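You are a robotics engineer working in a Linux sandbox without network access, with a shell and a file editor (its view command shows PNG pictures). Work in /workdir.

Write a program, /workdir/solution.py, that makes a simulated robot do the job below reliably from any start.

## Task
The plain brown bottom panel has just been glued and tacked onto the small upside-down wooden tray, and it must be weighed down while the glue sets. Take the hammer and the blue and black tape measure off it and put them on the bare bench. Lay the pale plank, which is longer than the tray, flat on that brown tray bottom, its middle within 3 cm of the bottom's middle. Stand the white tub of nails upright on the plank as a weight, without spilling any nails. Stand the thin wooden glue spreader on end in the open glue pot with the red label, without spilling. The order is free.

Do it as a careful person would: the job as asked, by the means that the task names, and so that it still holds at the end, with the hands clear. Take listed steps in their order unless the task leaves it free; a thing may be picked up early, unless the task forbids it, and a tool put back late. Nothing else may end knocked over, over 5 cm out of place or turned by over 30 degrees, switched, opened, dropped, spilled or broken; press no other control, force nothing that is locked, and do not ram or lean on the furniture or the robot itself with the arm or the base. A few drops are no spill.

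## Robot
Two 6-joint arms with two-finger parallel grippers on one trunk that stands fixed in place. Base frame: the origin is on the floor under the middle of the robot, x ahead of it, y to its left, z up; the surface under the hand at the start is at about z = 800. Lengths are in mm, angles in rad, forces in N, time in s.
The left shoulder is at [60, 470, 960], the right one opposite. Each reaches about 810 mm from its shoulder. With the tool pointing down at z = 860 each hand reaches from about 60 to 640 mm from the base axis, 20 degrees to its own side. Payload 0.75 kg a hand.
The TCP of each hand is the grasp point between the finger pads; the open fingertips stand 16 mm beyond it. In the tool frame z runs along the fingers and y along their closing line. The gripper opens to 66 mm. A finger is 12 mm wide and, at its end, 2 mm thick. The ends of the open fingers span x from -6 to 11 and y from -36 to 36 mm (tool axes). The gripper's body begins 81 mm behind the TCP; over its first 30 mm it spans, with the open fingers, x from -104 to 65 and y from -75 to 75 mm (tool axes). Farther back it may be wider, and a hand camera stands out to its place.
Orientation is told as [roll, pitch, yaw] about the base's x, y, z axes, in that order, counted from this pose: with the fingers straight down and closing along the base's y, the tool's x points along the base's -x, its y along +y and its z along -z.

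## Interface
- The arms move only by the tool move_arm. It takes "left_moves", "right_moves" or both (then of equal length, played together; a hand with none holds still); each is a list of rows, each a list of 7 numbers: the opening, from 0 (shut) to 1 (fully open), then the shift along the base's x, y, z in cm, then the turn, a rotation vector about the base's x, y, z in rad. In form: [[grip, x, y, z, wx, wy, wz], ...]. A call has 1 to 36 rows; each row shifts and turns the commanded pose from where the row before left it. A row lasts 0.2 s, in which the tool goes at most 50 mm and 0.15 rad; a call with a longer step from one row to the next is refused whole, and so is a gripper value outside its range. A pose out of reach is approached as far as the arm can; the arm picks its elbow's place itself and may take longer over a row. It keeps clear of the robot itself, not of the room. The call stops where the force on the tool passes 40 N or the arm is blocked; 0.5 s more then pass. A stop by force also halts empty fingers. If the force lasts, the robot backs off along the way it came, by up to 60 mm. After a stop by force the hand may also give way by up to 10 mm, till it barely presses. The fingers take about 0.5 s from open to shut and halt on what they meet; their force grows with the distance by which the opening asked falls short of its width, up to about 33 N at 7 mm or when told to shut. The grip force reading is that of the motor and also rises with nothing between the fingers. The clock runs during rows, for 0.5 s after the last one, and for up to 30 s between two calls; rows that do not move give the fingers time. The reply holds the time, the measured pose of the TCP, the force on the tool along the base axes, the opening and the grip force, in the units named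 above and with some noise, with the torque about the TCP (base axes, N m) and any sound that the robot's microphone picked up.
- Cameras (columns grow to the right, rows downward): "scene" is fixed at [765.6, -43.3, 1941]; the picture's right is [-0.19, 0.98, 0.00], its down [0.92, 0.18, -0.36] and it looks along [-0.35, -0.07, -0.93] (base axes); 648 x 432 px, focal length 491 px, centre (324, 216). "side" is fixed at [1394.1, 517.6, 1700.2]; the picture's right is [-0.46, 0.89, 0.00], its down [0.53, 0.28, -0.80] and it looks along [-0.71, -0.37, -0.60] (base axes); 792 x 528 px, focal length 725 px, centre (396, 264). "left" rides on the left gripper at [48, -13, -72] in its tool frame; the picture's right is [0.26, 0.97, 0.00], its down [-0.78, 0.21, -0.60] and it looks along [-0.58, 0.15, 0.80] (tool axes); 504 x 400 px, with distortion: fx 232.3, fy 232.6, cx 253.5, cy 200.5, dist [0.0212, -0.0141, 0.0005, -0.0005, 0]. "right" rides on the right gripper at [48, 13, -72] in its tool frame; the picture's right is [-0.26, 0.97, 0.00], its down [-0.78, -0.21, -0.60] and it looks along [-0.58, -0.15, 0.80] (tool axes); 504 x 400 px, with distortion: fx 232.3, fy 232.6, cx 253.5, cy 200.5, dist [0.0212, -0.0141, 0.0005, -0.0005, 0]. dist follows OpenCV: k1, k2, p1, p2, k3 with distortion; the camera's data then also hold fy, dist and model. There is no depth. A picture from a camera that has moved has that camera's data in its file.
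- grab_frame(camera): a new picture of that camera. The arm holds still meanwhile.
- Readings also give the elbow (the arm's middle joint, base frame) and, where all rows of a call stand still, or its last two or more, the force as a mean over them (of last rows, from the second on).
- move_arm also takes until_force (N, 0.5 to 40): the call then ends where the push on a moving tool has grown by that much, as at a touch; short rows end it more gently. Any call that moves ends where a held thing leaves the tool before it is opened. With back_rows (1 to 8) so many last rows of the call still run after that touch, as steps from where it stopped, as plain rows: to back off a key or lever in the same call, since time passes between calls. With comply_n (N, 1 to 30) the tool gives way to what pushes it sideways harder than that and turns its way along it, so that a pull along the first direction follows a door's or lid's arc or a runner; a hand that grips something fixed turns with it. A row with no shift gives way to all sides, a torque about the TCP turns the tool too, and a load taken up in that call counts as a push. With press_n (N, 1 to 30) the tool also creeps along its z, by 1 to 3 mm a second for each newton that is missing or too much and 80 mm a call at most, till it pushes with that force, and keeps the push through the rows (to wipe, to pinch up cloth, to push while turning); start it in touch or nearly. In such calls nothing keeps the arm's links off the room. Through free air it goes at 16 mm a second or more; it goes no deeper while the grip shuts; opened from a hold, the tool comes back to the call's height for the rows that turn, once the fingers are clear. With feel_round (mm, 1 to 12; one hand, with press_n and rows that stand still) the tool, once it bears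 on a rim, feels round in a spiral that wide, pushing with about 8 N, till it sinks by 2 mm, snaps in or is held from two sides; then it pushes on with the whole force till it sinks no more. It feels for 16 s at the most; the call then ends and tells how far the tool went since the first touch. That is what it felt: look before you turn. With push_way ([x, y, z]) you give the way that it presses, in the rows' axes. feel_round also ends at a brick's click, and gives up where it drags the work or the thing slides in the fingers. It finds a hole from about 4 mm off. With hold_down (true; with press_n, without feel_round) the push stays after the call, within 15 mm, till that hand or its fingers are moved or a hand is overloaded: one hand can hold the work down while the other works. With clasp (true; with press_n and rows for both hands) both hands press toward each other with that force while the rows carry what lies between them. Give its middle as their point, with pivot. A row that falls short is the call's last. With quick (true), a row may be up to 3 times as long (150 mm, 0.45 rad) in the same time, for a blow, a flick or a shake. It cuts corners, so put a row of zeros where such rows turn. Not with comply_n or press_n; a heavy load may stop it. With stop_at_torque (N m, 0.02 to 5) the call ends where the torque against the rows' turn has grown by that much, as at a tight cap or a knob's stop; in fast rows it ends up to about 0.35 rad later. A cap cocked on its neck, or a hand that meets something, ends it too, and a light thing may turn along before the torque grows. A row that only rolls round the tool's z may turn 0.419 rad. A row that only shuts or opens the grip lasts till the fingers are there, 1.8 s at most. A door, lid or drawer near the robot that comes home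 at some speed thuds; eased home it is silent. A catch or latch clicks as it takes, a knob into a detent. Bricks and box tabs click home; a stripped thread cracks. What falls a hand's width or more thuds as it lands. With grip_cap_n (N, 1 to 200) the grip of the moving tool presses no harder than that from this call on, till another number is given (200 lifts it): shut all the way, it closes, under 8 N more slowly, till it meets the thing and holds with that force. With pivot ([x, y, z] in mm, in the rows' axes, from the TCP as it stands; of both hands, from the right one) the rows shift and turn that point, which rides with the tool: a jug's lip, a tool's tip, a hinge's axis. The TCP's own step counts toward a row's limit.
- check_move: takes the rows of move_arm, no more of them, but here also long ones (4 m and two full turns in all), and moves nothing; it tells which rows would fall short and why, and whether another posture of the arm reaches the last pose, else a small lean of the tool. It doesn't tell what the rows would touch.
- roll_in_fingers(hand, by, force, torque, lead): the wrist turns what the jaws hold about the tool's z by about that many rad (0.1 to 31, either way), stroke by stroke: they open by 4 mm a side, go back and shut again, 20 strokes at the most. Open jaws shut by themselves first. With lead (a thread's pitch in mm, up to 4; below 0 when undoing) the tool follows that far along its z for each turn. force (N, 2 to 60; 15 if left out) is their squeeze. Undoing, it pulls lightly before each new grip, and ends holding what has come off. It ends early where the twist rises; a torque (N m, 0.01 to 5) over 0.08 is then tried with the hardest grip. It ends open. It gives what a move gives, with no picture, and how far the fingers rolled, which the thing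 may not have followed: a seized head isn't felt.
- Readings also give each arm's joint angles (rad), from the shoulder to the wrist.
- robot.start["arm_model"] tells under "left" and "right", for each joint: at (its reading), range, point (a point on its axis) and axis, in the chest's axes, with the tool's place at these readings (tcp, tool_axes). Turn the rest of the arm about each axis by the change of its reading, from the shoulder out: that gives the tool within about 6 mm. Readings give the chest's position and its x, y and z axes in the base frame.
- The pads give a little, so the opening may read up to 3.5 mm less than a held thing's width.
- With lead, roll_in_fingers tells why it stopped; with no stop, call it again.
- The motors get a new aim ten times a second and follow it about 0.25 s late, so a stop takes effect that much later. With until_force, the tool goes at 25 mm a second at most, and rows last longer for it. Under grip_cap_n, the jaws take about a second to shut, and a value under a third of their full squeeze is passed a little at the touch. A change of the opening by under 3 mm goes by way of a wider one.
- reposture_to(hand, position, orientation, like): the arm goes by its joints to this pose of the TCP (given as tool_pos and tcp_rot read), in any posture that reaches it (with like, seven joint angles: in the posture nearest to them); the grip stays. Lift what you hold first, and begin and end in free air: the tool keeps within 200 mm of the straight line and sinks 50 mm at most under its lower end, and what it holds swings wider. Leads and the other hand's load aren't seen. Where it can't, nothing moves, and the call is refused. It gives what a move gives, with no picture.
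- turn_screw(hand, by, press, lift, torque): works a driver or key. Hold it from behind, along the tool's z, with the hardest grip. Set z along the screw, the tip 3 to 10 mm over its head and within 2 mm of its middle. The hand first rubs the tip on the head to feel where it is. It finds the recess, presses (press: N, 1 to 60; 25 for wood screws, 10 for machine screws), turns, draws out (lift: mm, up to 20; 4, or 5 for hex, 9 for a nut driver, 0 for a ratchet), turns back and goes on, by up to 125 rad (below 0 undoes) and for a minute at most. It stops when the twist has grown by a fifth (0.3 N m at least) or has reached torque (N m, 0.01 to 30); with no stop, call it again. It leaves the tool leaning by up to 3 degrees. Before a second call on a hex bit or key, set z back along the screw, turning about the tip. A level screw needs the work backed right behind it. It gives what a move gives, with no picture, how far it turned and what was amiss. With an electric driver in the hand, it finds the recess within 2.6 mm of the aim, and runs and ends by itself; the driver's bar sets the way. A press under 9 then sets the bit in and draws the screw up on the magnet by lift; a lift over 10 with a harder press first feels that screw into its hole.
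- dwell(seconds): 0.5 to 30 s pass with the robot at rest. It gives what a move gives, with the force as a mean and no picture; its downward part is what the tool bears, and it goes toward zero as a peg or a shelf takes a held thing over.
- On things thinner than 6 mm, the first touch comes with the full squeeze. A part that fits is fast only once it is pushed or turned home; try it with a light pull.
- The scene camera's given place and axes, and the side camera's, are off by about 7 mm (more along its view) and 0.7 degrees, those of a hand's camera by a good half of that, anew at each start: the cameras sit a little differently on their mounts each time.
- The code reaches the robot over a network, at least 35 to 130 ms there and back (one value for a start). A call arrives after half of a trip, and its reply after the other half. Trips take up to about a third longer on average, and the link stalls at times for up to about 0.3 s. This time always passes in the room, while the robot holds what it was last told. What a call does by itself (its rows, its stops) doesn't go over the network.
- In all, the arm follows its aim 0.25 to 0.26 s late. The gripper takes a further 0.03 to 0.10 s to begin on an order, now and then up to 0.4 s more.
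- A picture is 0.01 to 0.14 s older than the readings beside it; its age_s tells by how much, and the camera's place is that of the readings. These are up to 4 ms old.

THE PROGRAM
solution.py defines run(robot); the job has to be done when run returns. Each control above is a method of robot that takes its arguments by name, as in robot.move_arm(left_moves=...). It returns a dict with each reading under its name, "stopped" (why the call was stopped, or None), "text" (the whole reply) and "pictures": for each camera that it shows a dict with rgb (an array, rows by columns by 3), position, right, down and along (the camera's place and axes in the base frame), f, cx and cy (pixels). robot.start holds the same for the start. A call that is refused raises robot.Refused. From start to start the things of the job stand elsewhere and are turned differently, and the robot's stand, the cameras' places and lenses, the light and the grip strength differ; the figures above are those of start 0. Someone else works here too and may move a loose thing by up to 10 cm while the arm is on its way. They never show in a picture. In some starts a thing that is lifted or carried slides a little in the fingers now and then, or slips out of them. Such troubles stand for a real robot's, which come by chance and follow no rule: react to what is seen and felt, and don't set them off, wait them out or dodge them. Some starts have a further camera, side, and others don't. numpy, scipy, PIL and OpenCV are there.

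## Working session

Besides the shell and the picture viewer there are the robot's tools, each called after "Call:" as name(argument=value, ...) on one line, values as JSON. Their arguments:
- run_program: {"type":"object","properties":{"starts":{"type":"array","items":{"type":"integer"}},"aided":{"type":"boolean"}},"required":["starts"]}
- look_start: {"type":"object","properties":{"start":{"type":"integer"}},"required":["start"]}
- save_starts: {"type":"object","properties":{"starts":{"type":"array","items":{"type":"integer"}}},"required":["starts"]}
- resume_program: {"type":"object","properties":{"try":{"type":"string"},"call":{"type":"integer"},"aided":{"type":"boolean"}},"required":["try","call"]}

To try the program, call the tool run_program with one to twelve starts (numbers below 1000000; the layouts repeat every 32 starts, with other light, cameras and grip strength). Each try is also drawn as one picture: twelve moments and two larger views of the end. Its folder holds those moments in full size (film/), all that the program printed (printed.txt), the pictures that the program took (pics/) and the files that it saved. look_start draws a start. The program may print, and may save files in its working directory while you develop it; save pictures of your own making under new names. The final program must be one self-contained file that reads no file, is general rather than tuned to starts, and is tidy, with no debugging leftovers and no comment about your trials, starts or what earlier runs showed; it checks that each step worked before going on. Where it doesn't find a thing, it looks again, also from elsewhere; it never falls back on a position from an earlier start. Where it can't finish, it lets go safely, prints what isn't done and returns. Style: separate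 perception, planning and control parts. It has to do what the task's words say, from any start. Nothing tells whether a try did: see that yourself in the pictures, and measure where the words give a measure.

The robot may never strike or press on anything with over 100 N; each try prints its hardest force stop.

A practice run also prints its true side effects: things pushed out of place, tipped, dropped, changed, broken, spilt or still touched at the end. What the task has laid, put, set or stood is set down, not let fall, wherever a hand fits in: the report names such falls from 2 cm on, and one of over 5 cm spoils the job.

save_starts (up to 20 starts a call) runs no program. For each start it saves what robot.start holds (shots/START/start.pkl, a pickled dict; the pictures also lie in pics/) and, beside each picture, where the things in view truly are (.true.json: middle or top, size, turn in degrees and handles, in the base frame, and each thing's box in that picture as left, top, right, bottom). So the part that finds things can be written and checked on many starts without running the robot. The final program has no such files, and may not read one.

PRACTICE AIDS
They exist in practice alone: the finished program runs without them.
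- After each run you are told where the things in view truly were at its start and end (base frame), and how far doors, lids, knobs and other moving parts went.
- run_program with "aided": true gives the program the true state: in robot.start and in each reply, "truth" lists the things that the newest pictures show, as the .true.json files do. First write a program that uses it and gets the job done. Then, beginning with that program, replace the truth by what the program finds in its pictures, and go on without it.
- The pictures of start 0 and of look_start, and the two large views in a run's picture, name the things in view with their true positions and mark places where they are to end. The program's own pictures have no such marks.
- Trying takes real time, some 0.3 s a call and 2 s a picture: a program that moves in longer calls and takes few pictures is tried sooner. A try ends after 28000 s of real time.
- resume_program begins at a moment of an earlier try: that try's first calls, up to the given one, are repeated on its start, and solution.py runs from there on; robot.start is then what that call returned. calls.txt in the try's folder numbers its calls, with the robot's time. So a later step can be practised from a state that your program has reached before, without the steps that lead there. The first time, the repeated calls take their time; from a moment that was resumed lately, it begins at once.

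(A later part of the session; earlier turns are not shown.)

```bash
cd /workdir && cat src/h_control.py src/i_job.py
```

```text
from g_plan import *


# ======================================================================================
# Control
# ======================================================================================

class Setback(Exception):
    """A step went otherwise than planned."""


class Stop(Setback):
    """The arm stopped short of its aim."""


class Rig:
    """The robot's two hands and its scene camera."""

    def __init__(self, robot, world):
        self.robot, self.world, self.readings = robot, world, robot.start
        self.hands = {side: Hand(self, side) for side in ('left', 'right')}

    def picture(self, camera):
        return View(self.robot.grab_frame(camera=camera)['pictures'][camera])

    def scene(self):
        view = self.picture('scene')
        for hand in self.hands.values():
            view.block(hand.bodies(), 10)
        return view


class Hand:
    """One arm with its gripper and its camera. Poses are true ones, unless they are called readings."""

    FAST, SLOW = 34.0, 9.0

    def __init__(self, rig, side):
        self.rig, self.world, self.side = rig, rig.world, side
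        self.arm = Arm(rig.robot.start, side)
        self.planner = Planner(self.arm, rig.world)
        self.mount = self.given_mount = inverse(self.reading) @ View(rig.robot.start['pictures'][side]).pose
        self.mount_known = False
        self.grip = 1.0
        self.load = self.first_sight = None

    def read(self, name):
        return np.asarray(self.rig.readings[f'{self.side}_{name}'], float)

    @property
    def reading(self):
        return frame(Rotation.from_euler('xyz', self.read('tcp_rot')).as_matrix() @ TOOL_DOWN, self.read('tool_pos'))

    @property
    def pose(self):
        return self.arm.true(self.reading)

    @property
    def opening(self):
        return float(self.read('opening'))

    @property
    def presses(self):
        """Whether the tool bears down on something by more than the joints' friction can feign."""
        return self.read('contact_force')[2] > 16

    def bodies(self):
        joints = self.arm.links(self.arm.joints(self.pose))[1]
        cube = box(*[(-32, 32)] * 3)
        links = [Solid(np.r_[start + cube, end + cube]) for start, end in (joints[1:3], joints[2:4])]
        return links + [body.at(self.pose) for body in PALM + finger_bodies(self.opening)]

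    def hold(self, load):
        """Note what the hand holds, in the tool's frame, and keep the world up to date with it."""
        self.load = load
        if load:
            self.world.things[load.name] = Thing(load.shape, self.pose @ load.pose)

    def send(self, steps):
        """Play steps of the tool with the present grip."""
        rows = [[float(self.grip), *map(float, step[:3] / 10), *map(float, step[3:])] for step in steps]
        for first in range(0, len(rows), 36):
            self.rig.readings = self.rig.robot.move_arm(**{f'{self.side}_moves': rows[first:first + 36]})
            if self.load and self.opening < HANDLING[self.load.shape].width[0]:
                name, self.load = self.load.name, None
                self.world.drop(name)
                raise Setback(f'the {name} slipped out of the fingers')
            self.hold(self.load)
            if self.rig.readings['stopped'] and np.any(steps):
                raise Stop(f"the {self.side} arm {self.rig.readings['stopped']}")

    def move(self, leg, speed):
        """Go along a leg at a speed in mm a row, gently at its ends and where the arm is stretched."""
        readings = self.arm.reading(leg.path(self.arm, self.pose))
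        steps = difference(readings[:-1], readings[1:])
        speeds = np.interp(self.arm.stretch(readings[1:]), (510, 570), (speed, 7))
        clock = np.r_[0, np.cumsum(np.maximum(length(steps[:, :3]), 280 * length(steps[:, 3:])) / speeds + 1e-9)]
        count = int(clock[-1]) + (3 if clock[-1] > 2 else 1)
        paces = np.minimum(np.minimum(np.arange(count), np.arange(count)[::-1]) + 1, 2.5)
        places = np.interp(np.r_[0, np.cumsum(paces)] / paces.sum() * clock[-1], clock, np.arange(len(clock)))
        index = np.minimum(places.astype(int), len(steps) - 1)
        poses = moved(readings[index], steps[index] * (places - index)[:, None])
        self.send(difference(poses[:-1], poses[1:]))

    def miss(self, pose):
        miss = difference(self.pose, pose)
        return max(length(miss[:3]), 80 * length(miss[3:]))

    def settle(self, pose, tolerance, tries=3):
        """Make up for the soft joints' lag till the tool is within a tolerance of a pose."""
        for _ in range(tries):
            if self.miss(pose) > tolerance and not self.presses:
                self.move(Leg(pose), self.SLOW)
        if self.miss(pose) > 4 * tolerance + 5:
            raise Stop(f'the {self.side} hand fell short of its aim')

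    def follow(self, route, speed):
        for leg in route:
            self.move(leg, speed)
            self.settle(leg.end, 6, 1)

    def rest(self):
        self.send(np.zeros((2, 6)))

    def set_opening(self, opening):
        self.grip = opening / FULL_OPENING
        self.rest()

    def look(self):
        """Take a picture, find from the bench in it where the hand truly is, and return the view."""
        view = self.rig.picture(self.side)
        reading = view.pose @ inverse(self.given_mount)
        if not self.mount_known and self.opening > FULL_OPENING - 2:
            mount = locate_mount(view, self.given_mount, self.opening)
            if mount is not None:
                self.mount, self.mount_known = mount, True
        tool = self.arm.true(reading)
        view.pose = tool @ self.mount
        view.block([body.at(tool) for body in finger_bodies(self.opening + bool(self.load))], 2)
        covariance = self.world.map.locate(view, self.world.bodies(), np.clip(3 * self.arm.doubt(reading), 18, 75))
        if covariance is not None:
            tool = view.pose @ inverse(self.mount)
            lever = np.eye(6)
            lever[:3, 3:] = np.cross(tool[:3, 3] - view.eye, np.eye(3))
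            unsure = np.diag((STEP_SCALE * (0 if self.mount_known else 4)) ** 2)
            self.arm.learn(reading, tool, lever @ covariance @ lever.T + unsure)
            view.pose = self.arm.true(reading) @ self.mount
        view.range = 550 * min(1, 4 / self.arm.doubt(reading))
        if self.load:
            self.world.things[self.load.name] = Thing(self.load.shape, self.arm.true(reading) @ self.load.pose)
        return view

    def travel(self, pose):
        """Take the empty hand to a pose in free air."""
        route = self.planner.route(self.pose, pose, self.opening)
        if route is None:
            raise Setback(f'no clear way for the {self.side} hand')
        self.follow(route, self.FAST)

    def park(self):
        """Take the empty hand to where it hides nothing of the bench."""
        parked = station(self.side, *PARKED)
        route = self.planner.route(self.pose, parked, self.opening) if self.world.things else None
        self.follow(route or self.planner.escape(self.pose, parked), self.FAST)
        self.grip = 1.0

    def go_in(self, pose, handling):
        """From just before a grasp, bring the open fingers round a thing."""
        for distance in (16, 6):
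            if not self.presses:
                self.move(Leg(handling.away(pose, distance)), self.SLOW)
        self.settle(pose, 1.5, 2)

    def take(self, thing, grasp):
        """Shut the fingers on a thing, and check by their opening that they have it."""
        least, most = HANDLING[thing.shape].width
        self.set_opening(0)
        if not least < self.opening < most:
            raise Setback(f'the fingers missed the {thing.name}')
        self.hold(Thing(thing.shape, inverse(aligned(thing.shape, grasp))))
        self.first_sight = self.look() if thing.shape is SPREADER else None

    def check_hold(self, view):
        """Make sure that the spreader, which has to go into a narrow mouth, still sits as it was taken."""
        if self.first_sight and has_swung(self.first_sight, view, self.mount, self.load.pose):
            self.first_sight = None
            raise Setback('the glue spreader has swung in the fingers')

    def rise_to(self, height):
        """Go straight up, aiming beyond the height by what the arm lags at this reach."""
        if height > self.pose[2, 3] + 3:
            lifted = self.planner.highest(self.pose, height - self.pose[2, 3])
            self.move(Leg(raised(lifted, 0.04 * length((lifted[:3, 3] - self.arm.shoulder)[:2]))), self.SLOW)
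            self.settle(lifted, 6, 2)

    def lower(self, pose):
        """Bring the load down towards where the tool has this pose, till the load is borne."""
        for height in (16, 9):
            if not self.presses:
                self.move(Leg(raised(pose, height)), self.SLOW)
        stalls = 0
        for _ in range(40):
            if stalls == 2 or self.presses:
                break
            before = self.pose[2, 3]
            self.send([-3 * np.r_[Z, 0, 0, 0]])
            stalls = stalls + 1 if before - self.pose[2, 3] < 1.2 else 0
        self.send([5 * np.r_[Z, 0, 0, 0]])

    def take_up_slack(self):
        """After a move down, wind up the shoulder's friction, so that a move up keeps its line from the start."""
        hoisted = self.arm.links(self.arm.joints(self.reading) - (0, 0.02, 0, 0, 0, 0))[0]
        self.send([difference(self.reading, hoisted)] * 2)

    def let_go(self, handling, retreat=0.0):
        """Open the fingers and draw the hand back from between the things."""
        self.load = None
        self.set_opening(handling.opening)
        clear = handling.away(self.pose, handling.standoff + retreat)
        self.take_up_slack()
        self.move(Leg(clear), 1.5 * self.SLOW)
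        self.settle(clear, 5, 1)
from h_control import *


# ======================================================================================
# The job
# ======================================================================================

class Job:
    """Looks at the bench, does the next open step, and looks again."""

    MOST_TRIES = 7

    def __init__(self, robot):
        self.robot, self.world = robot, World()
        self.rig = Rig(robot, self.world)
        self.hands = list(self.rig.hands.values())
        self.tries, self.searches = Counter(), Counter()

    def run(self):
        for hand in self.hands:
            self.attempt(hand, hand.park)
        while True:
            self.survey()
            name, plan = self.next_move()
            if plan is None:
                break
            self.tries[name] += 1
            hand = self.rig.hands[plan.side]
            self.attempt(hand, self.transfer, hand, name, plan)
        for words in self.undone():
            print('Not done, or not seen to be done:', words)

    def undone(self):
        world = self.world
        steps = [('the tape measure onto the bare bench', world.lies_aside('tape measure')),
                 ('the hammer onto the bare bench', world.lies_aside('hammer')),
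                 ('the plank onto the middle of the tray', world.plank_laid()),
                 ('the nail tub onto the plank', world.plank_laid() and world.tub_stands()),
                 ('the glue spreader into the pot', world.spreader_stands())]
        return [words for words, done in steps if not done]

    def open_moves(self):
        """What could be moved now, and to what goal, in the order of the job."""
        world, tools = self.world, ('tape measure', 'hammer')
        if world.knows('tray'):
            yield from ((name, aside_goal) for name in tools if not world.lies_aside(name))
            if world.plank_laid():
                if not world.tub_stands():
                    yield 'nail tub', tub_goal
            elif world.knows('plank') and not any(world.offset(name, 'tray') is not None for name in tools):
                if 'nail tub' in world.things and tub_in_the_way(world):
                    yield 'nail tub', aside_goal
                else:
                    yield 'plank', plank_goal
        if world.knows('glue pot') and not world.spreader_stands():
            yield 'glue spreader', pot_goal

    def next_move(self):
        for name, goal_for in self.open_moves():
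            if self.world.knows(name) and self.tries[name] < self.MOST_TRIES:
                plan = plan_step([hand.planner for hand in self.hands], self.world.things[name], goal_for)
                if plan:
                    return name, plan
        return None, None

    def survey(self):
        """Bring the world up to date from the scene camera, and from nearby for things that have to be sought."""
        world, scene = self.world, self.rig.scene()
        reach = 220 if world.things else np.inf
        world.check_pot(scene)
        world.track(SHAPES, [scene], SHAPES)
        sought = [name for name in SHAPES if not world.knows(name) and self.searches[name] < self.MOST_TRIES]
        self.searches.update(sought)
        world.find(sought, [scene], reach)
        world.chart(scene)
        views = [scene]
        for lookouts in LOOKOUTS:
            if sought:
                for hand in self.hands:
                    self.attempt(hand, self.tour, hand, lookouts, views)
                world.find(sought, views, reach)
                world.chart(scene)
                sought = [name for name in sought if not world.knows(name)]

    def tour(self, hand, lookouts, views):
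        for lookout in lookouts:
            hand.travel(station(hand.side, *lookout))
            views.append(hand.look())
        hand.park()

    def attempt(self, hand, action, *arguments):
        """Do something with a hand. After a setback, leave the hand empty and parked."""
        for step in (partial(action, *arguments), *[partial(self.recover, hand)] * 3, partial(self.give_up, hand)):
            try:
                return step()
            except (Setback, self.robot.Refused) as reason:
                print('Setback:', reason)

    def recover(self, hand):
        """Put a load aside on the bare bench, and park."""
        hand.rest()
        if hand.load:
            self.deliver(hand, aside_goal)
        else:
            hand.rise_to(hand.pose[2, 3] + 60)
        hand.park()

    def give_up(self, hand):
        """Set a load down where it is, and park."""
        if hand.load:
            hand.lower(raised(hand.pose, -self.world.height_above_ground(self.world.things[hand.load.name])))
            hand.let_go(HANDLING[hand.load.shape])
        hand.park()

    def transfer(self, hand, name, plan):
        self.approach(hand, name, plan.grasp)
        self.pick(hand, name, plan.grasp)
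        self.deliver(hand, plan.goal)
        hand.park()

    def approach(self, hand, name, grasp):
        """Bring the hand before a thing, looking on the way whether everything is still in its place."""
        thing = self.world.things[name]
        handling = HANDLING[thing.shape]
        before = handling.away(thing.pose @ grasp, handling.standoff)
        for pose in (hand.planner.highest(before, 90), before):
            hand.travel(pose)
            changed = self.changes([hand.look(), self.rig.scene()], [name])
            if changed:
                raise Setback(f"not where it was: {', '.join(changed)}")

    def pick(self, hand, name, grasp):
        """Bring the fingers round a thing and shut them on it; or back off the same way."""
        things, handling = self.world.things, HANDLING[self.world.things[name].shape]
        hand.set_opening(handling.opening)
        try:
            hand.settle(handling.away(things[name].pose @ grasp, handling.standoff - 16), 2.5)
            self.check_close_up(hand, name)
            hand.go_in(things[name].pose @ grasp, handling)
            self.check_close_up(hand, name)
            hand.take(things[name], grasp)
        except Setback:
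            hand.let_go(handling)
            raise

    def check_close_up(self, hand, name):
        """With the hand close over a thing and hiding much of it, give way only if it shows in another place."""
        world, thing = self.world, self.world.things[name]
        world.track([name], [hand.look(), self.rig.scene()])
        world.lost.discard(name)
        if thing.apart(world.things[name]) > 12:
            raise Setback(f'not where it was: {name}')

    def changes(self, views, watched, held=None):
        """Follow the things in new views; returns those that have moved, and the watched ones that are lost."""
        world = self.world
        before = {name: thing for name, thing in world.things.items() if name != held}
        world.track(before, views, watched)
        return [name for name, thing in before.items()
                if (name in watched and name in world.lost) or thing.apart(world.things[name]) > 15]

    def deliver(self, hand, goal_for):
        """Set the load down at its goal, and let go of it."""
        goal, placed = self.carry(hand, goal_for)
        pose = placed.pose @ inverse(hand.load.pose)
        hand.settle(raised(pose, goal.hover), 2.5)
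        hand.lower(pose)
        if abs(hand.pose[2, 3] - pose[2, 3]) > 42:
            raise Setback(f'the {placed.name} has come down on something else')
        self.world.put(placed)
        hand.let_go(HANDLING[placed.shape], goal.retreat)

    def carry(self, hand, goal_for):
        """Lift the load, take it to above its goal and make sure of both from there. Returns the goal and the place."""
        world, name = self.world, hand.load.name
        height = hand.pose[2, 3] + LIFT
        for _ in range(8):
            try:
                hand.rise_to(height)
                goal = goal_for(world, world.things[name], hand.arm)
                delivery = hand.planner.delivery(hand.pose, hand.load, goal)
                if delivery is None:
                    raise Setback(f'no clear way for the {name}')
                placed, route = delivery
                hand.follow(route, HANDLING[placed.shape].speed)
            except Stop as reason:
                print('Setback:', reason)
                height, placed = max(height, hand.pose[2, 3] + 10), None
            views = [hand.look(), self.rig.scene()]
            changed = self.changes(views, goal.on if placed else (), name)
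            if placed and not world.knows(*goal.on):
                break
            if placed and not changed:
                if goal.on:
                    hand.check_hold(views[0])
                return goal, placed
        raise Setback(f'the place for the {name} cannot be made sure of')


def run(robot):
    Job(robot).run()
```

```bash
cd /workdir && cat src/z_debug.py; cat tools/build.py; cat tools/dbg.sh; cat tools/det1.py; cat tools/runlog.py; ls tools runs | head -120
```

```text
# ---------------- development only ----------------
import os, pickle, time, traceback
np.set_printoptions(suppress=True, linewidth=200, precision=1)
_LOG, _STATES, _LINES = [], [], []
_CLOCK = [0.0]
_ALL = [shape for shapes in SHAPES.values() for shape in shapes] + [SPREADER_IN_POT]


def _slim(reply):
    reply = dict(reply)
    reply['pictures'] = {k: {a: b for a, b in v.items() if a != 'rgb'} for k, v in reply.get('pictures', {}).items()}
    return reply


class _Recorder:
    def __init__(self, robot):
        self._robot, self.start, self.Refused = robot, robot.start, robot.Refused
        _LOG.append(('start', {}, _slim(robot.start)))

    def __getattr__(self, name):
        def call(**kw):
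            reply = getattr(self._robot, name)(**kw)
            _LOG.append((name, kw, _slim(reply)))
            _CLOCK[0] = reply.get('time_s', _CLOCK[0])
            if reply.get('stopped'):
                _say('STOPPED', reply['stopped'], '|', reply['text'][:300].replace('\n', ' '))
            for line in reply.get('text', '').split('\n'):
                if 'sound' in line or 'heard' in line or 'thud' in line:
                    _say('SOUND', line)
            return reply
        return call


def _say(*a):
    _LINES.append(f'[{len(_LOG) - 1} t{_CLOCK[0]:.0f}] ' + ' '.join(map(str, a)))


_print = print


def print(*a):
    _say('PRINT', *a)
    _print(f't{_CLOCK[0]:.0f}', *a)


def _six(d):
    return np.r_[d[:3], np.degrees(d[3:])]


def _wrap(owner, name, after):
    inner = getattr(owner, name) if owner else globals()[name]

    def outer(*a, **k):
        result = inner(*a, **k)
        after(result, *a, **k)
        return result
    setattr(owner, name, outer) if owner else globals().__setitem__(name, outer)


def _truth(name):
    for _, _, reply in _LOG[::-1]:
        if 'truth' in reply:
            for t in reply['truth']:
                if t['name'] == name and 'centre' in t:
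                    return f"TRUE {t['centre']} yaw {t['yaw']} tilt {t.get('tilt')} z {t.get('foot_top_z')}"
            break
    return ''


def _place(t):
    return f'{t.name[:9]} {apply(t.pose, [t.shape.middle])[0].round()} {np.degrees(heading(t.pose)):.0f}'


def _state(view, world, hand=None):
    _STATES.append(dict(
        call=len(_LOG) - 1, camera=hand.side if hand else 'scene', pose=view.pose, range=view.range,
        blockers=[(b.corners, b.planes, m) for b, m in view._blockers],
        things={n: (_ALL.index(t.shape), t.pose) for n, t in world.things.items()},
        **(dict(mount=hand.mount, opening=hand.opening, load=hand.load and (_ALL.index(hand.load.shape), hand.load.pose)) if hand else {})))
    if hand and hand.load:
        t = world.things[hand.load.name]
        _say('HELD', _place(t), 'tilt', round(np.degrees(np.arccos(np.clip(t.pose[2, 2], -1, 1))), 1), _truth(t.name), 'open', hand.opening)


_wrap(Hand, 'look', lambda v, h: _state(v, h.world, h))
_wrap(Rig, 'scene', lambda v, rig: _state(v, rig.world))
_wrap(Hand, 'send', lambda r, h, steps: _say('   send', h.side[0], len(steps), _six(np.sum(steps, 0)), '->', h.pose[:3, 3], 'F', h.read('contact_force'), 'open', h.opening))
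_wrap(Arm, 'learn', lambda r, arm, reading, true, cov: _say('  learn', arm.side[0], _six(difference(reading, true)), 'left over', _six(difference(arm.true(reading), true))))
_wrap(BenchMap, 'locate', lambda r, *a: r is None and _say('  locate FAILED'))
_wrap(None, 'locate_mount', lambda r, v, m, o: _say('  mount', None if r is None else _six(difference(m, r))))
_wrap(World, 'find', lambda r, w, names, views, *a: names and _say('find', [_place(w.things[n]) if w.knows(n) else n + ' MISSING' for n in names]))
_wrap(World, 'track', lambda r, w, names, views, *a: _say('track lost', list(w.lost), [_place(t) for t in w.things.values()]))
_wrap(None, 'plan_step', lambda r, p, t, g: _say('PLAN', t.name, g.__name__, r and (r.side, float(round(r.cost, 1)), 'tips', apply(r.grasp, [FINGERTIPS])[0], 'z', r.grasp[:3, 2] * 10, 'direct', r.goal is g)))
_wrap(Hand, 'take', lambda r, h, t, g: _say('TAKEN', t.name, 'open', h.opening, 'grip', h.read('grasp_force')))
_wrap(None, 'change', lambda r, *a: _say('change', round(r, 2)))
_wrap(None, 'has_swung', lambda r, *a: _say('swung', r))
_wrap(Hand, 'settle', lambda r, h, pose, tol, *a: _say('  settled', tol, round(h.miss(pose), 1)))
_wrap(Hand, 'lower', lambda r, h, pose: _say('LOWERED', _six(difference(pose, h.pose)), _place(h.world.things[h.load.name])))
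_run = run


def run(robot):
    try:
        _run(_Recorder(robot))
    except Exception:
        traceback.print_exc()
        _say(traceback.format_exc())
    print('cpu', round(time.process_time()), 'calls', len(_LOG))
    if 'REPLAY' not in os.environ:
        pickle.dump((_LOG, _STATES), open('log.pkl', 'wb'))
        open('debug.txt', 'w').write('\n'.join(_LINES) + '\n')
import glob,re,sys
parts=[]
for f in sorted(glob.glob('/workdir/src/*.py')):
    if 'z_debug' in f and 'final' in sys.argv: continue
    s=re.sub(r'^from [a-z]_\w+ import \*\n','',open(f).read(),flags=re.M)
    parts.append(s.strip('\n')+'\n')
open('/workdir/solution.py','w').write('\n\n'.join(parts))
print(sum(p.count('\n') for p in parts),'lines')
#!/bin/bash
# dbg.sh RUN from to [all]
f=/workdir/runs/$1/debug.txt
awk -v a=${2:-0} -v b=${3:-99999} '{n=substr($1,2)+0; if(n>=a&&n<=b) print}' $f | if [ -z "$4" ]; then grep -v "  send\|  settled\|  learn\|locate FAILED\|  mount\|track lost \[\]"; else cat; fi | sed 's/  */ /g' | cut -c1-${W:-220}
"""scene-only ratings of true and best false guesses over the saved starts"""
from runlog import *
def one(s):
    d,th=load(s); v=View(d['pictures']['scene']); out=[]
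    dark=cv2.morphologyEx((v.rgb.max(2)<100).astype(np.uint8),cv2.MORPH_OPEN,np.ones((5,5)))
    n_,lab,st,_=cv2.connectedComponentsWithStats(dark); arm=(st[lab,4]>2500)&(lab>0); arm=cv2.dilate(arm.astype(np.uint8),np.ones((9,9))).astype(np.float32)
    T={SH[n].name:true_thing(n,th[NAMES[n]]) for n in SH if NAMES[n] in th}; w=World()
    for n in SHAPES:
        if n not in T: continue
        tt=T[n]; occ=sample(arm,v.project(apply(tt.pose,tt.shape.skin))).mean()
        R=[w._rate(w._refit(g,[v]),[v]) for g in w._guesses(n,[v],w.REGION) if w._possible(g,12)]
        R=[r for r in R if r.colours is not None and w._possible(r.thing,7)]
        ok=lambda t:t.apart(tt)<45 and abs(t.place[2]-tt.place[2])<5
        good=max((r for r in R if ok(r.thing)),key=lambda r:r.merit,default=None); bad=max((r for r in R if not ok(r.thing) and r.weight>0.3),key=lambda r:r.merit,default=None)
        w.things[n]=good.thing if good else tt
        f=lambda r:r and (r.edges,r.colours,r.weight,r.surplus,r.merit,*r.thing.place,r.thing.overlaps(tt))
        out.append((s,n,occ,f(good),f(bad)))
    return out
if __name__=='__main__':
    res=sum(Pool(2).map(one,starts()),[]); pc=lambda a:' '.join(f'{100*x:4.0f}' for x in np.percentile(a,[0,5,50,95,100]))
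    for n in SHAPES:
        rr=[r for r in res if r[1]==n and r[2]<0.03]; miss=[r[0] for r in rr if not r[3]]; rr=[r for r in rr if r[3]]
        g=np.array([r[3] for r in rr]); wb=[r for r in rr if r[4]]; b=np.array([r[4] for r in wb]).reshape(-1,9)
        print(f'{n} n{len(rr)} missed {miss}\n  true edges {pc(g[:,0])} col {pc(g[:,1])} surplus {pc(g[:,3])}')
        far=b[b[:,8]==0]
        if len(far): print(f'  else edges {pc(far[:,0])} col {pc(far[:,1])} surplus {pc(far[:,3])}')
        print('  worst',[(r[0],round(r[3][4]-r[4][4],2),*map(int,r[4][5:8]),bool(r[4][8])) for r in sorted(wb,key=lambda r:r[3][4]-r[4][4])[:3]])
from det0 import *
from i_job import *
np.set_printoptions(suppress=True,linewidth=190,precision=1)
ALL=[shape for shapes in SHAPES.values() for shape in shapes]+[SPREADER_IN_POT]
TNAME={'tray':'tray bottom'}
class Run:
    def __init__(s,name):
        s.name=name; s.dir='/workdir/runs/'+name
        s.log,s.states=pickle.load(open(s.dir+'/log.pkl','rb'))
        if int(name[:3])<=14:
            for st in s.states:
                st['things']={n:(i-(i>3),p) for n,(i,p) in st['things'].items()}
                if st.get('load'): st['load']=(st['load'][0]-(st['load'][0]>3),st['load'][1])
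        f=sorted((x for x in glob.glob(s.dir+'/pics/*.png') if '/000_' not in x),key=lambda x:int(os.path.basename(x).split('_')[0]))
        s.files={st['call']:x for st,x in zip(s.states,f)}; s.state={st['call']:st for st in s.states}
    def view(s,call):
        st=s.state[call]; p=dict(s.log[call][2]['pictures'][st['camera']]); p['rgb']=cv2.imread(s.files[call])[...,::-1]
        v=View(p); v.pose=st['pose']; v.range=st.get('range',550 if st['camera']!='scene' else np.inf); v._blockers=[(Solid(c,pl),m) for c,pl,m in st['blockers']]
        return v
    def things(s,call): return {n:Thing(ALL[i],p) for n,(i,p) in s.state[call]['things'].items()}
    def truth(s,call): return {t['name']:t for t in s.log[call][2].get('truth',[]) if 'centre' in t}
KEY={v:k for k,v in NAMES.items()}; MINE={k:SH[k].name for k in SH}
def to_map(r):
    """planar similarity truth->map from the first survey"""
    c=[s['call'] for s in r.states if s['camera']=='scene'][1]; T=r.things(c); tr={}
    for s in r.states[:6]: tr.update(r.truth(s['call']))
    A=[];B=[]
    for n in ('tray bottom','plank','nail tub','glue pot','tape measure','hammer'):
        m=MINE[KEY[n]]
        if n in tr and m in T:
            b=apply(T[m].pose,[T[m].shape.middle])[0,:2]
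            if length(b-tr[n]['centre'][:2])<40: A.append(tr[n]['centre'][:2]); B.append(b)
    A=np.array(A)@(1,1j);B=np.array(B)@(1,1j); a,b=A-A.mean(),B-B.mean(); k=(np.vdot(a,b)+1e4)/(np.vdot(a,a)+1e4)
    return lambda p:(lambda z:np.array([z.real,z.imag]))(k*(p[0]+1j*p[1]-A.mean())+B.mean()), np.angle(k)
def true_things(r):
    """for each state the true resting things in the map frame"""
    f,dy=to_map(r); last={}; out={}; hs=r.things([s['call'] for s in r.states if s['camera']=='scene'][1]).get('hammer')
    for s in r.states:
        tr=r.truth(s['call']); fresh=set()
        for n,t in tr.items():
            if n not in KEY: continue
            k=KEY[n]; sh=hs.shape if k=='hammer' and hs else SH[k]; foot=t['foot_top_z'][0] if k!='tray' else 800
            rest=[h for h in (800,852,872) if abs(foot-h)<3]
            if not rest or t['tilt']>2: last.pop(sh.name,None); continue
            R=about(Z,np.radians(t['yaw'])+dy+(np.pi if k in('hammer','spreader') else 0))
            p=np.r_[f(t['centre']),0]-R@sh.middle; p[2]=rest[0]
            last[sh.name]=Thing(sh,frame(R,p)); fresh.add(sh.name)
        out[s['call']]=(dict(last),fresh)
    return out
runs:
003_start2
004_start2
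005_start0
005_start3
005_start6
005_start9
009_start10
009_start17
009_start22
010_start17
010_start22
011_start10
011_start2
011_start3
012_start32
012_start33
012_start37
012_start38
012_start47
012_start57
012_start58
012_start62
013_start2
014_start33
014_start37
014_start47
014_start58
015_start57
015_start58
015_start65
015_start68
015_start71
015_start72
015_start75
015_start76
015_start77
015_start78
016_start65
017_start79
017_start80
017_start82
017_start83
017_start84
017_start85
017_start90
017_start97
018_start97
019_start97
020_start108
020_start115
020_start122
020_start87
020_start88
020_start91
020_start92
020_start93
020_start94
020_start95

tools:
build.py
crops.py
data.py
dbg.sh
det0.py
det1.py
feat0.py
fing.py
fing2.py
fing3.py
gp1.py
hyp0.py
hyp1.py
hyp2.py
inpot0.py
lag.py
meas.py
meas2.py
meas3.py
mont.py
over.py
plan0.py
reg0.py
reg1.py
runlog.py
slack.py
slides.py
stretch.py
summ.py
summ2.py
swing0.py
swing1.py
track1.py
world0.py
```

View /workdir/runs/020_start95/film.png

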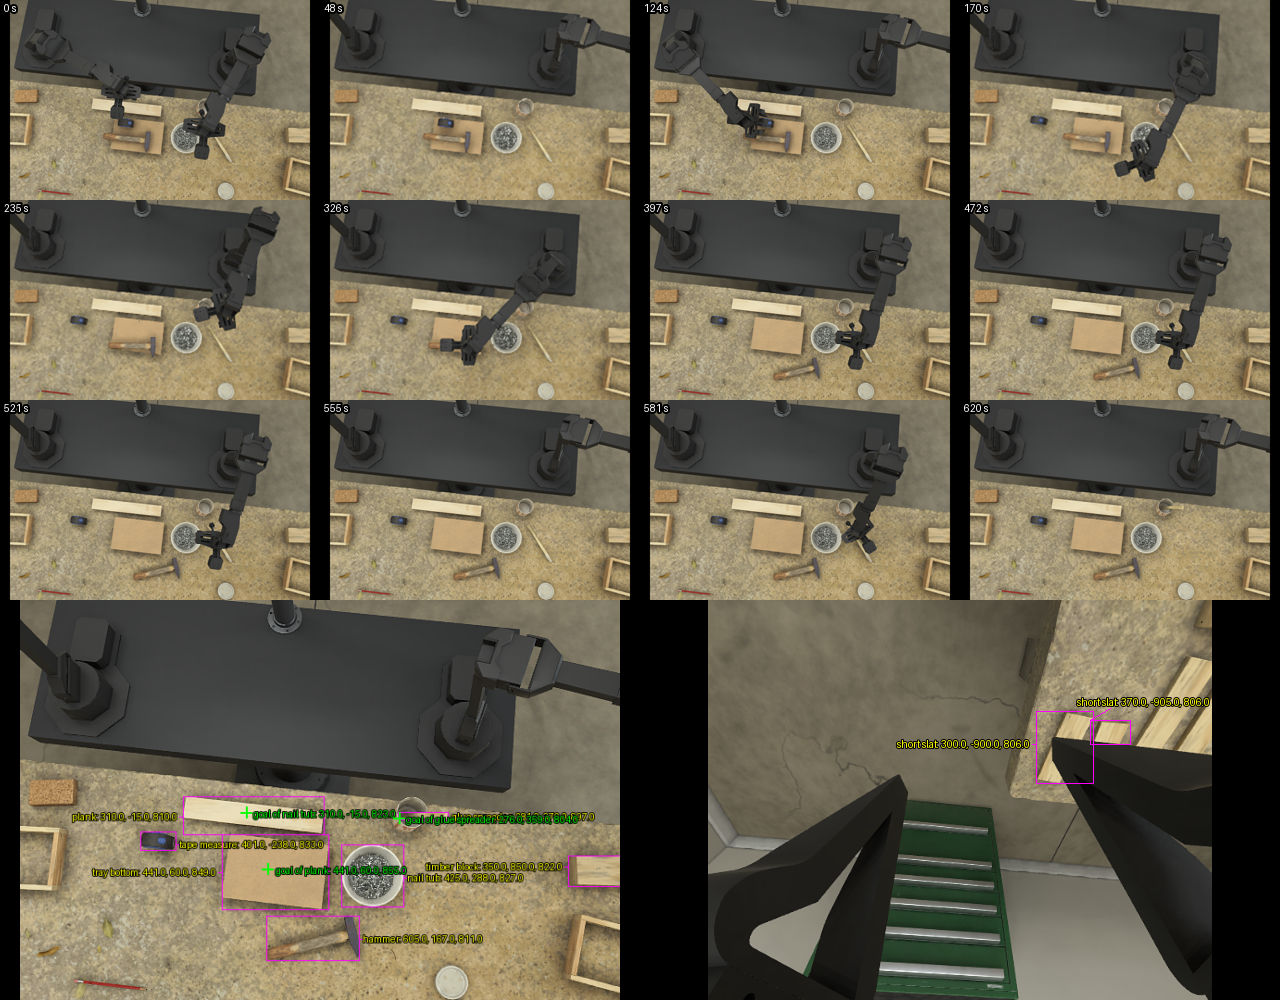

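```bash
cd /workdir && cat tools/det0.py tools/data.py tools/over.py; ls runs/020_start95 | head; W=200 tools/dbg.sh 020_start95 0 9999 | head -150
```

```text
from data import *
from c_view import *
import time
from multiprocessing import Pool
cv2.setNumThreads(1)
SH={'tray':TRAY,'hammer':HAMMERS[0],'tape':TAPE,'plank':PLANK,'tub':TUB,'pot':POT,'spreader':SPREADER}
def true_thing(n,t):
    sh=SH[n]; foot=852 if n in('hammer','tape') else 800
    yaw=np.radians(t['yaw'])+(np.pi if n in('hammer','spreader') else 0); R=about(Z,yaw)
    p=np.array(t['centre'])-R@sh.middle; p[2]=foot
    return Thing(sh,frame(R,p))
def one(s):
    d,th=load(s); v=View(d['pictures']['scene']); out=[]
    dark=cv2.morphologyEx((v.rgb.max(2)<100).astype(np.uint8),cv2.MORPH_OPEN,np.ones((5,5)))
    n_,lab,st,_=cv2.connectedComponentsWithStats(dark); arm=(st[lab,4]>2500)&(lab>0); arm=cv2.dilate(arm.astype(np.uint8),np.ones((9,9))).astype(np.float32)
    T={n:true_thing(n,th[NAMES[n]]) for n in SH if NAMES[n] in th}
    for n in sys.argv[1:]:
        if n not in T: continue
        tt=T[n]; occ=sample(arm,v.project(apply(tt.pose,tt.shape.skin))).mean()
        t0=time.time()
        C=candidates(v,SH[n],tt.place[2],(220,-700),(800,750),6); t1=time.time(); R=[]
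        for p in C:
            t,sup=fit_resting([v],Thing(SH[n],p),[]); lk=likeness(v,t,[])
            e=length(t.place-tt.place); ey=abs(wrapped(heading(t.pose)-heading(tt.pose),SH[n].period)) if SH[n].period else 0
            R.append((e<45 and ey<0.2,sup,lk if lk is not None else -1,t.place-tt.place,np.degrees(ey),t.place))
        out.append((s,n,occ,R,t1-t0,time.time()-t1))
    return out
if __name__=='__main__':
    res=sum(Pool(2).map(one,starts()),[])
    pickle.dump(res,open('/tmp/det.pkl','wb'))
    for n in sys.argv[1:]:
        rr=[r for r in res if r[1]==n and r[2]<0.03]; good=[];bad=[]
        for s,_,occ,R,a,b in rr:
            g=[r for r in R if r[0]]; w=[r for r in R if not r[0]]
            if not g: print(n,s,'MISSED',[(r[3].round(),round(r[4])) for r in R[:2]]); continue
            g=max(g,key=lambda r:r[1]+r[2]/2); good.append((g[1],g[2],g[4],s))
            if w: w=max(w,key=lambda r:r[1]+r[2]/2); bad.append((w[1],w[2],g[1]+g[2]/2-w[1]-w[2]/2,s,*w[5][:2]))
        good=np.array(good);bad=np.array(bad).reshape(-1,6); pc=lambda a:np.percentile(a,[0,5,50,95,100]).round(2)
        print(n,len(rr),'time',np.mean([r[4:] for r in rr],0).round(2),'\n  good sup',pc(good[:,0]),'like',pc(good[:,1]),'yawerr',pc(good[:,2]))
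        if len(bad): print('  bad  sup',pc(bad[:,0]),'like',pc(bad[:,1]),'margin',pc(bad[:,2])); print('  worst',[tuple(float(round(x,2)) for x in b) for b in bad[np.argsort(bad[:,2])[:3]]])
import sys,pickle,json,glob,os; sys.path[:0]=['/workdir/src','/workdir/tools']
import numpy as np
from mont import mont
NAMES={'tray':'tray bottom','hammer':'hammer','tape':'tape measure','plank':'plank','tub':'nail tub','pot':'glue pot','spreader':'glue spreader'}
def starts(): return sorted(int(s) for s in os.listdir('/workdir/shots'))
def load(s):
    d=pickle.load(open(f'/workdir/shots/{s}/start.pkl','rb')); th={}
    for f in sorted(glob.glob(f'/workdir/shots/{s}/pics/*.true.json')):
        for t in json.load(open(f))['things']:
            if 'centre' in t: th[t['name']]=t
            elif t['name']!='glue pot': th[t['name']]=dict(t,centre=t['top'])
    return d,th
"""over.py out cols scale RUN:call ... : logged views with the logged things' outlines"""
from runlog import *
def draw(v,things,col=(0,0,255),k=2,im=None):
    if im is None: im=cv2.resize(np.ascontiguousarray(v.rgb[...,::-1]),None,fx=k,fy=k,interpolation=cv2.INTER_CUBIC)
    for t in things:
        o=Outline(v,t,[b for u in things if u is not t for b in u.bodies if b.high[2]>min(c.low[2] for c in t.bodies)+3])
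        for p in v.project(apply(t.pose,o.points.reshape(-1,3))): cv2.circle(im,tuple(((p+.5)*k).astype(int)),1,col,-1)
    return im
if __name__=='__main__':
    ims=[];R={}
    for a in sys.argv[4:]:
        n,c=a.split(':'); r=R.setdefault(n,Run(n)); v=r.view(int(c)); ims.append(draw(v,list(r.things(int(c)).values())))
    mont(ims,int(sys.argv[2]),'/workdir/view/'+sys.argv[1],float(sys.argv[3]),labels=sys.argv[4:])
calls.txt
debug.txt
film
film.png
log.pkl
pics
printed.txt
solution.py
[8 t28] find ['tray [443. 76. 826.] 91', 'plank [311. 2. 810.] 90', 'nail tub [425. 303. 827.] 0', 'tape meas [393. 16. 886.] 88', 'hammer [469. 28. 864.] -89', 'glue pot [275. 373. 858.] 0', 'glue sp
[18 t62] find ['tray [441. 75. 826.] 91', 'plank [311. 2. 810.] 90', 'nail tub [424. 305. 827.] 0', 'tape meas [394. 21. 886.] 87', 'hammer [469. 28. 864.] -89', 'glue pot [275. 373. 858.] 0', 'glue s
[18 t62] PLAN tape measure aside_goal ('right', 2.7, 'tips', array([ 0., 0., 27.]), 'z', array([ 3.4, -0. , -9.4]), 'direct', True)
[37 t125] TAKEN tape measure open 31.4 grip 26.5
[43 t135] HELD tape meas [ 398. -222. 855.] 92 tilt 0.3 TRUE [395.0, -240.0, 856.0] yaw 91.0 tilt 1 z [822.0, 890.0] open 31.4
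[53 t143] LOWERED [ 4.1 1.7 -0.1 0.7 -0.4 -0.5] tape meas [ 404. -218. 834.] 92
[59 t155] PLAN hammer aside_goal ('left', 2.1, 'tips', array([26. , 0. , 3.4]), 'z', array([ 1.7, 0. , -9.8]), 'direct', True)
[77 t198] TAKEN hammer open 24.8 grip 26.9
[80 t204] STOPPED stopped in row 11 (left hand): the held thing left the tool; the commanded pose is now the measured one | time_s: 204.2 left_tool_pos: [516.3, 153.8, 897.2] left_tcp_rot: [0.005, -0.
[80 t204] PRINT Setback: the hammer slipped out of the fingers
[87 t221] track lost ['hammer'] ['tray [442. 76. 826.] 90', 'plank [311. 2. 810.] 90', 'nail tub [425. 303. 827.] 0', 'tape meas [ 404. -219. 834.] 91', 'hammer [469. 27. 862.] -89', 'glue pot [275. 3
[87 t221] find ['hammer [485. 56. 864.] -84']
[97 t254] find ['hammer [485. 57. 864.] -84']
[97 t254] PLAN hammer aside_goal ('left', 2.0, 'tips', array([26. , 0. , 3.4]), 'z', array([ 1.7, 0. , -9.8]), 'direct', True)
[101 t279] PRINT Setback: not where it was: hammer
[109 t305] PLAN hammer aside_goal ('left', 1.8, 'tips', array([26. , 0. , 3.4]), 'z', array([ 1.7, 0. , -9.8]), 'direct', True)
[128 t351] TAKEN hammer open 24.7 grip 27.0
[133 t361] HELD hammer [608. 185. 838.] -69 tilt 0.1 TRUE [605.0, 168.0, 841.0] yaw 110.0 tilt 1 z [829.0, 853.0] open 24.7
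[144 t370] LOWERED [ 1. 0.3 -3.5 -0.3 -0.5 -0.2] hammer [608. 186. 809.] -69
[150 t383] PLAN nail tub aside_goal ('left', 2.4, 'tips', array([ 0. , 61.6, 27. ]), 'z', array([ 0. , -2.2, -9.8]), 'direct', True)
[154 t397] PRINT Setback: not where it was: glue spreader
[159 t409] PLAN nail tub aside_goal ('left', 2.4, 'tips', array([ 0. , 61.6, 27. ]), 'z', array([ 0. , -2.2, -9.8]), 'direct', True)
[163 t421] PRINT Setback: not where it was: glue spreader
[168 t434] PLAN nail tub aside_goal ('left', 2.4, 'tips', array([ 0. , 61.6, 27. ]), 'z', array([ 0. , -2.2, -9.8]), 'direct', True)
[172 t447] PRINT Setback: not where it was: glue spreader
[177 t459] PLAN nail tub aside_goal ('left', 2.4, 'tips', array([ 0. , 61.6, 27. ]), 'z', array([ 0. , -2.2, -9.8]), 'direct', True)
[181 t471] PRINT Setback: not where it was: glue spreader
[186 t483] PLAN nail tub aside_goal ('left', 2.3, 'tips', array([ 0. , 61.6, 27. ]), 'z', array([ 0. , -2.2, -9.8]), 'direct', True)
[190 t495] PRINT Setback: not where it was: glue spreader
[195 t508] PLAN nail tub aside_goal ('left', 2.4, 'tips', array([ 0. , 61.6, 27. ]), 'z', array([ 0. , -2.2, -9.8]), 'direct', True)
[199 t521] PRINT Setback: not where it was: glue spreader
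[204 t532] PLAN nail tub aside_goal ('left', 2.4, 'tips', array([ 0. , 61.6, 27. ]), 'z', array([ 0. , -2.2, -9.8]), 'direct', True)
[208 t544] PRINT Setback: not where it was: glue spreader
[212 t555] PLAN glue spreader pot_goal ('left', 1.7, 'tips', array([-42. , 0. , 3.4]), 'z', array([ 1.7, 0. , -9.8]), 'direct', True)
[230 t584] HELD glue spre [426. 471. 803.] 38 tilt 0.4 TRUE [431.0, 456.0, 805.0] yaw -144.0 tilt 0 z [800.0, 810.0] open 13.6
[230 t584] TAKEN glue spreader open 13.6 grip 26.9
[238 t600] HELD glue spre [ 275. 373. 1054.] -84 tilt 90.3 TRUE [277.0, 356.0, 1050.0] yaw 98.0 tilt 91 z [946.0, 1154.0] open 13.5
[239 t600] swung False
[246 t610] LOWERED [ 2.2 -0.6 2.7 -0.9 0.4 0.7] glue spre [277. 371. 911.] -112
[252 t619] change 0.95
[252 t619] change 0.07
[252 t619] PRINT Not done, or not seen to be done: the plank onto the middle of the tray
[252 t619] PRINT Not done, or not seen to be done: the nail tub onto the plank
[252 t619] PRINT cpu 220 calls 253
```

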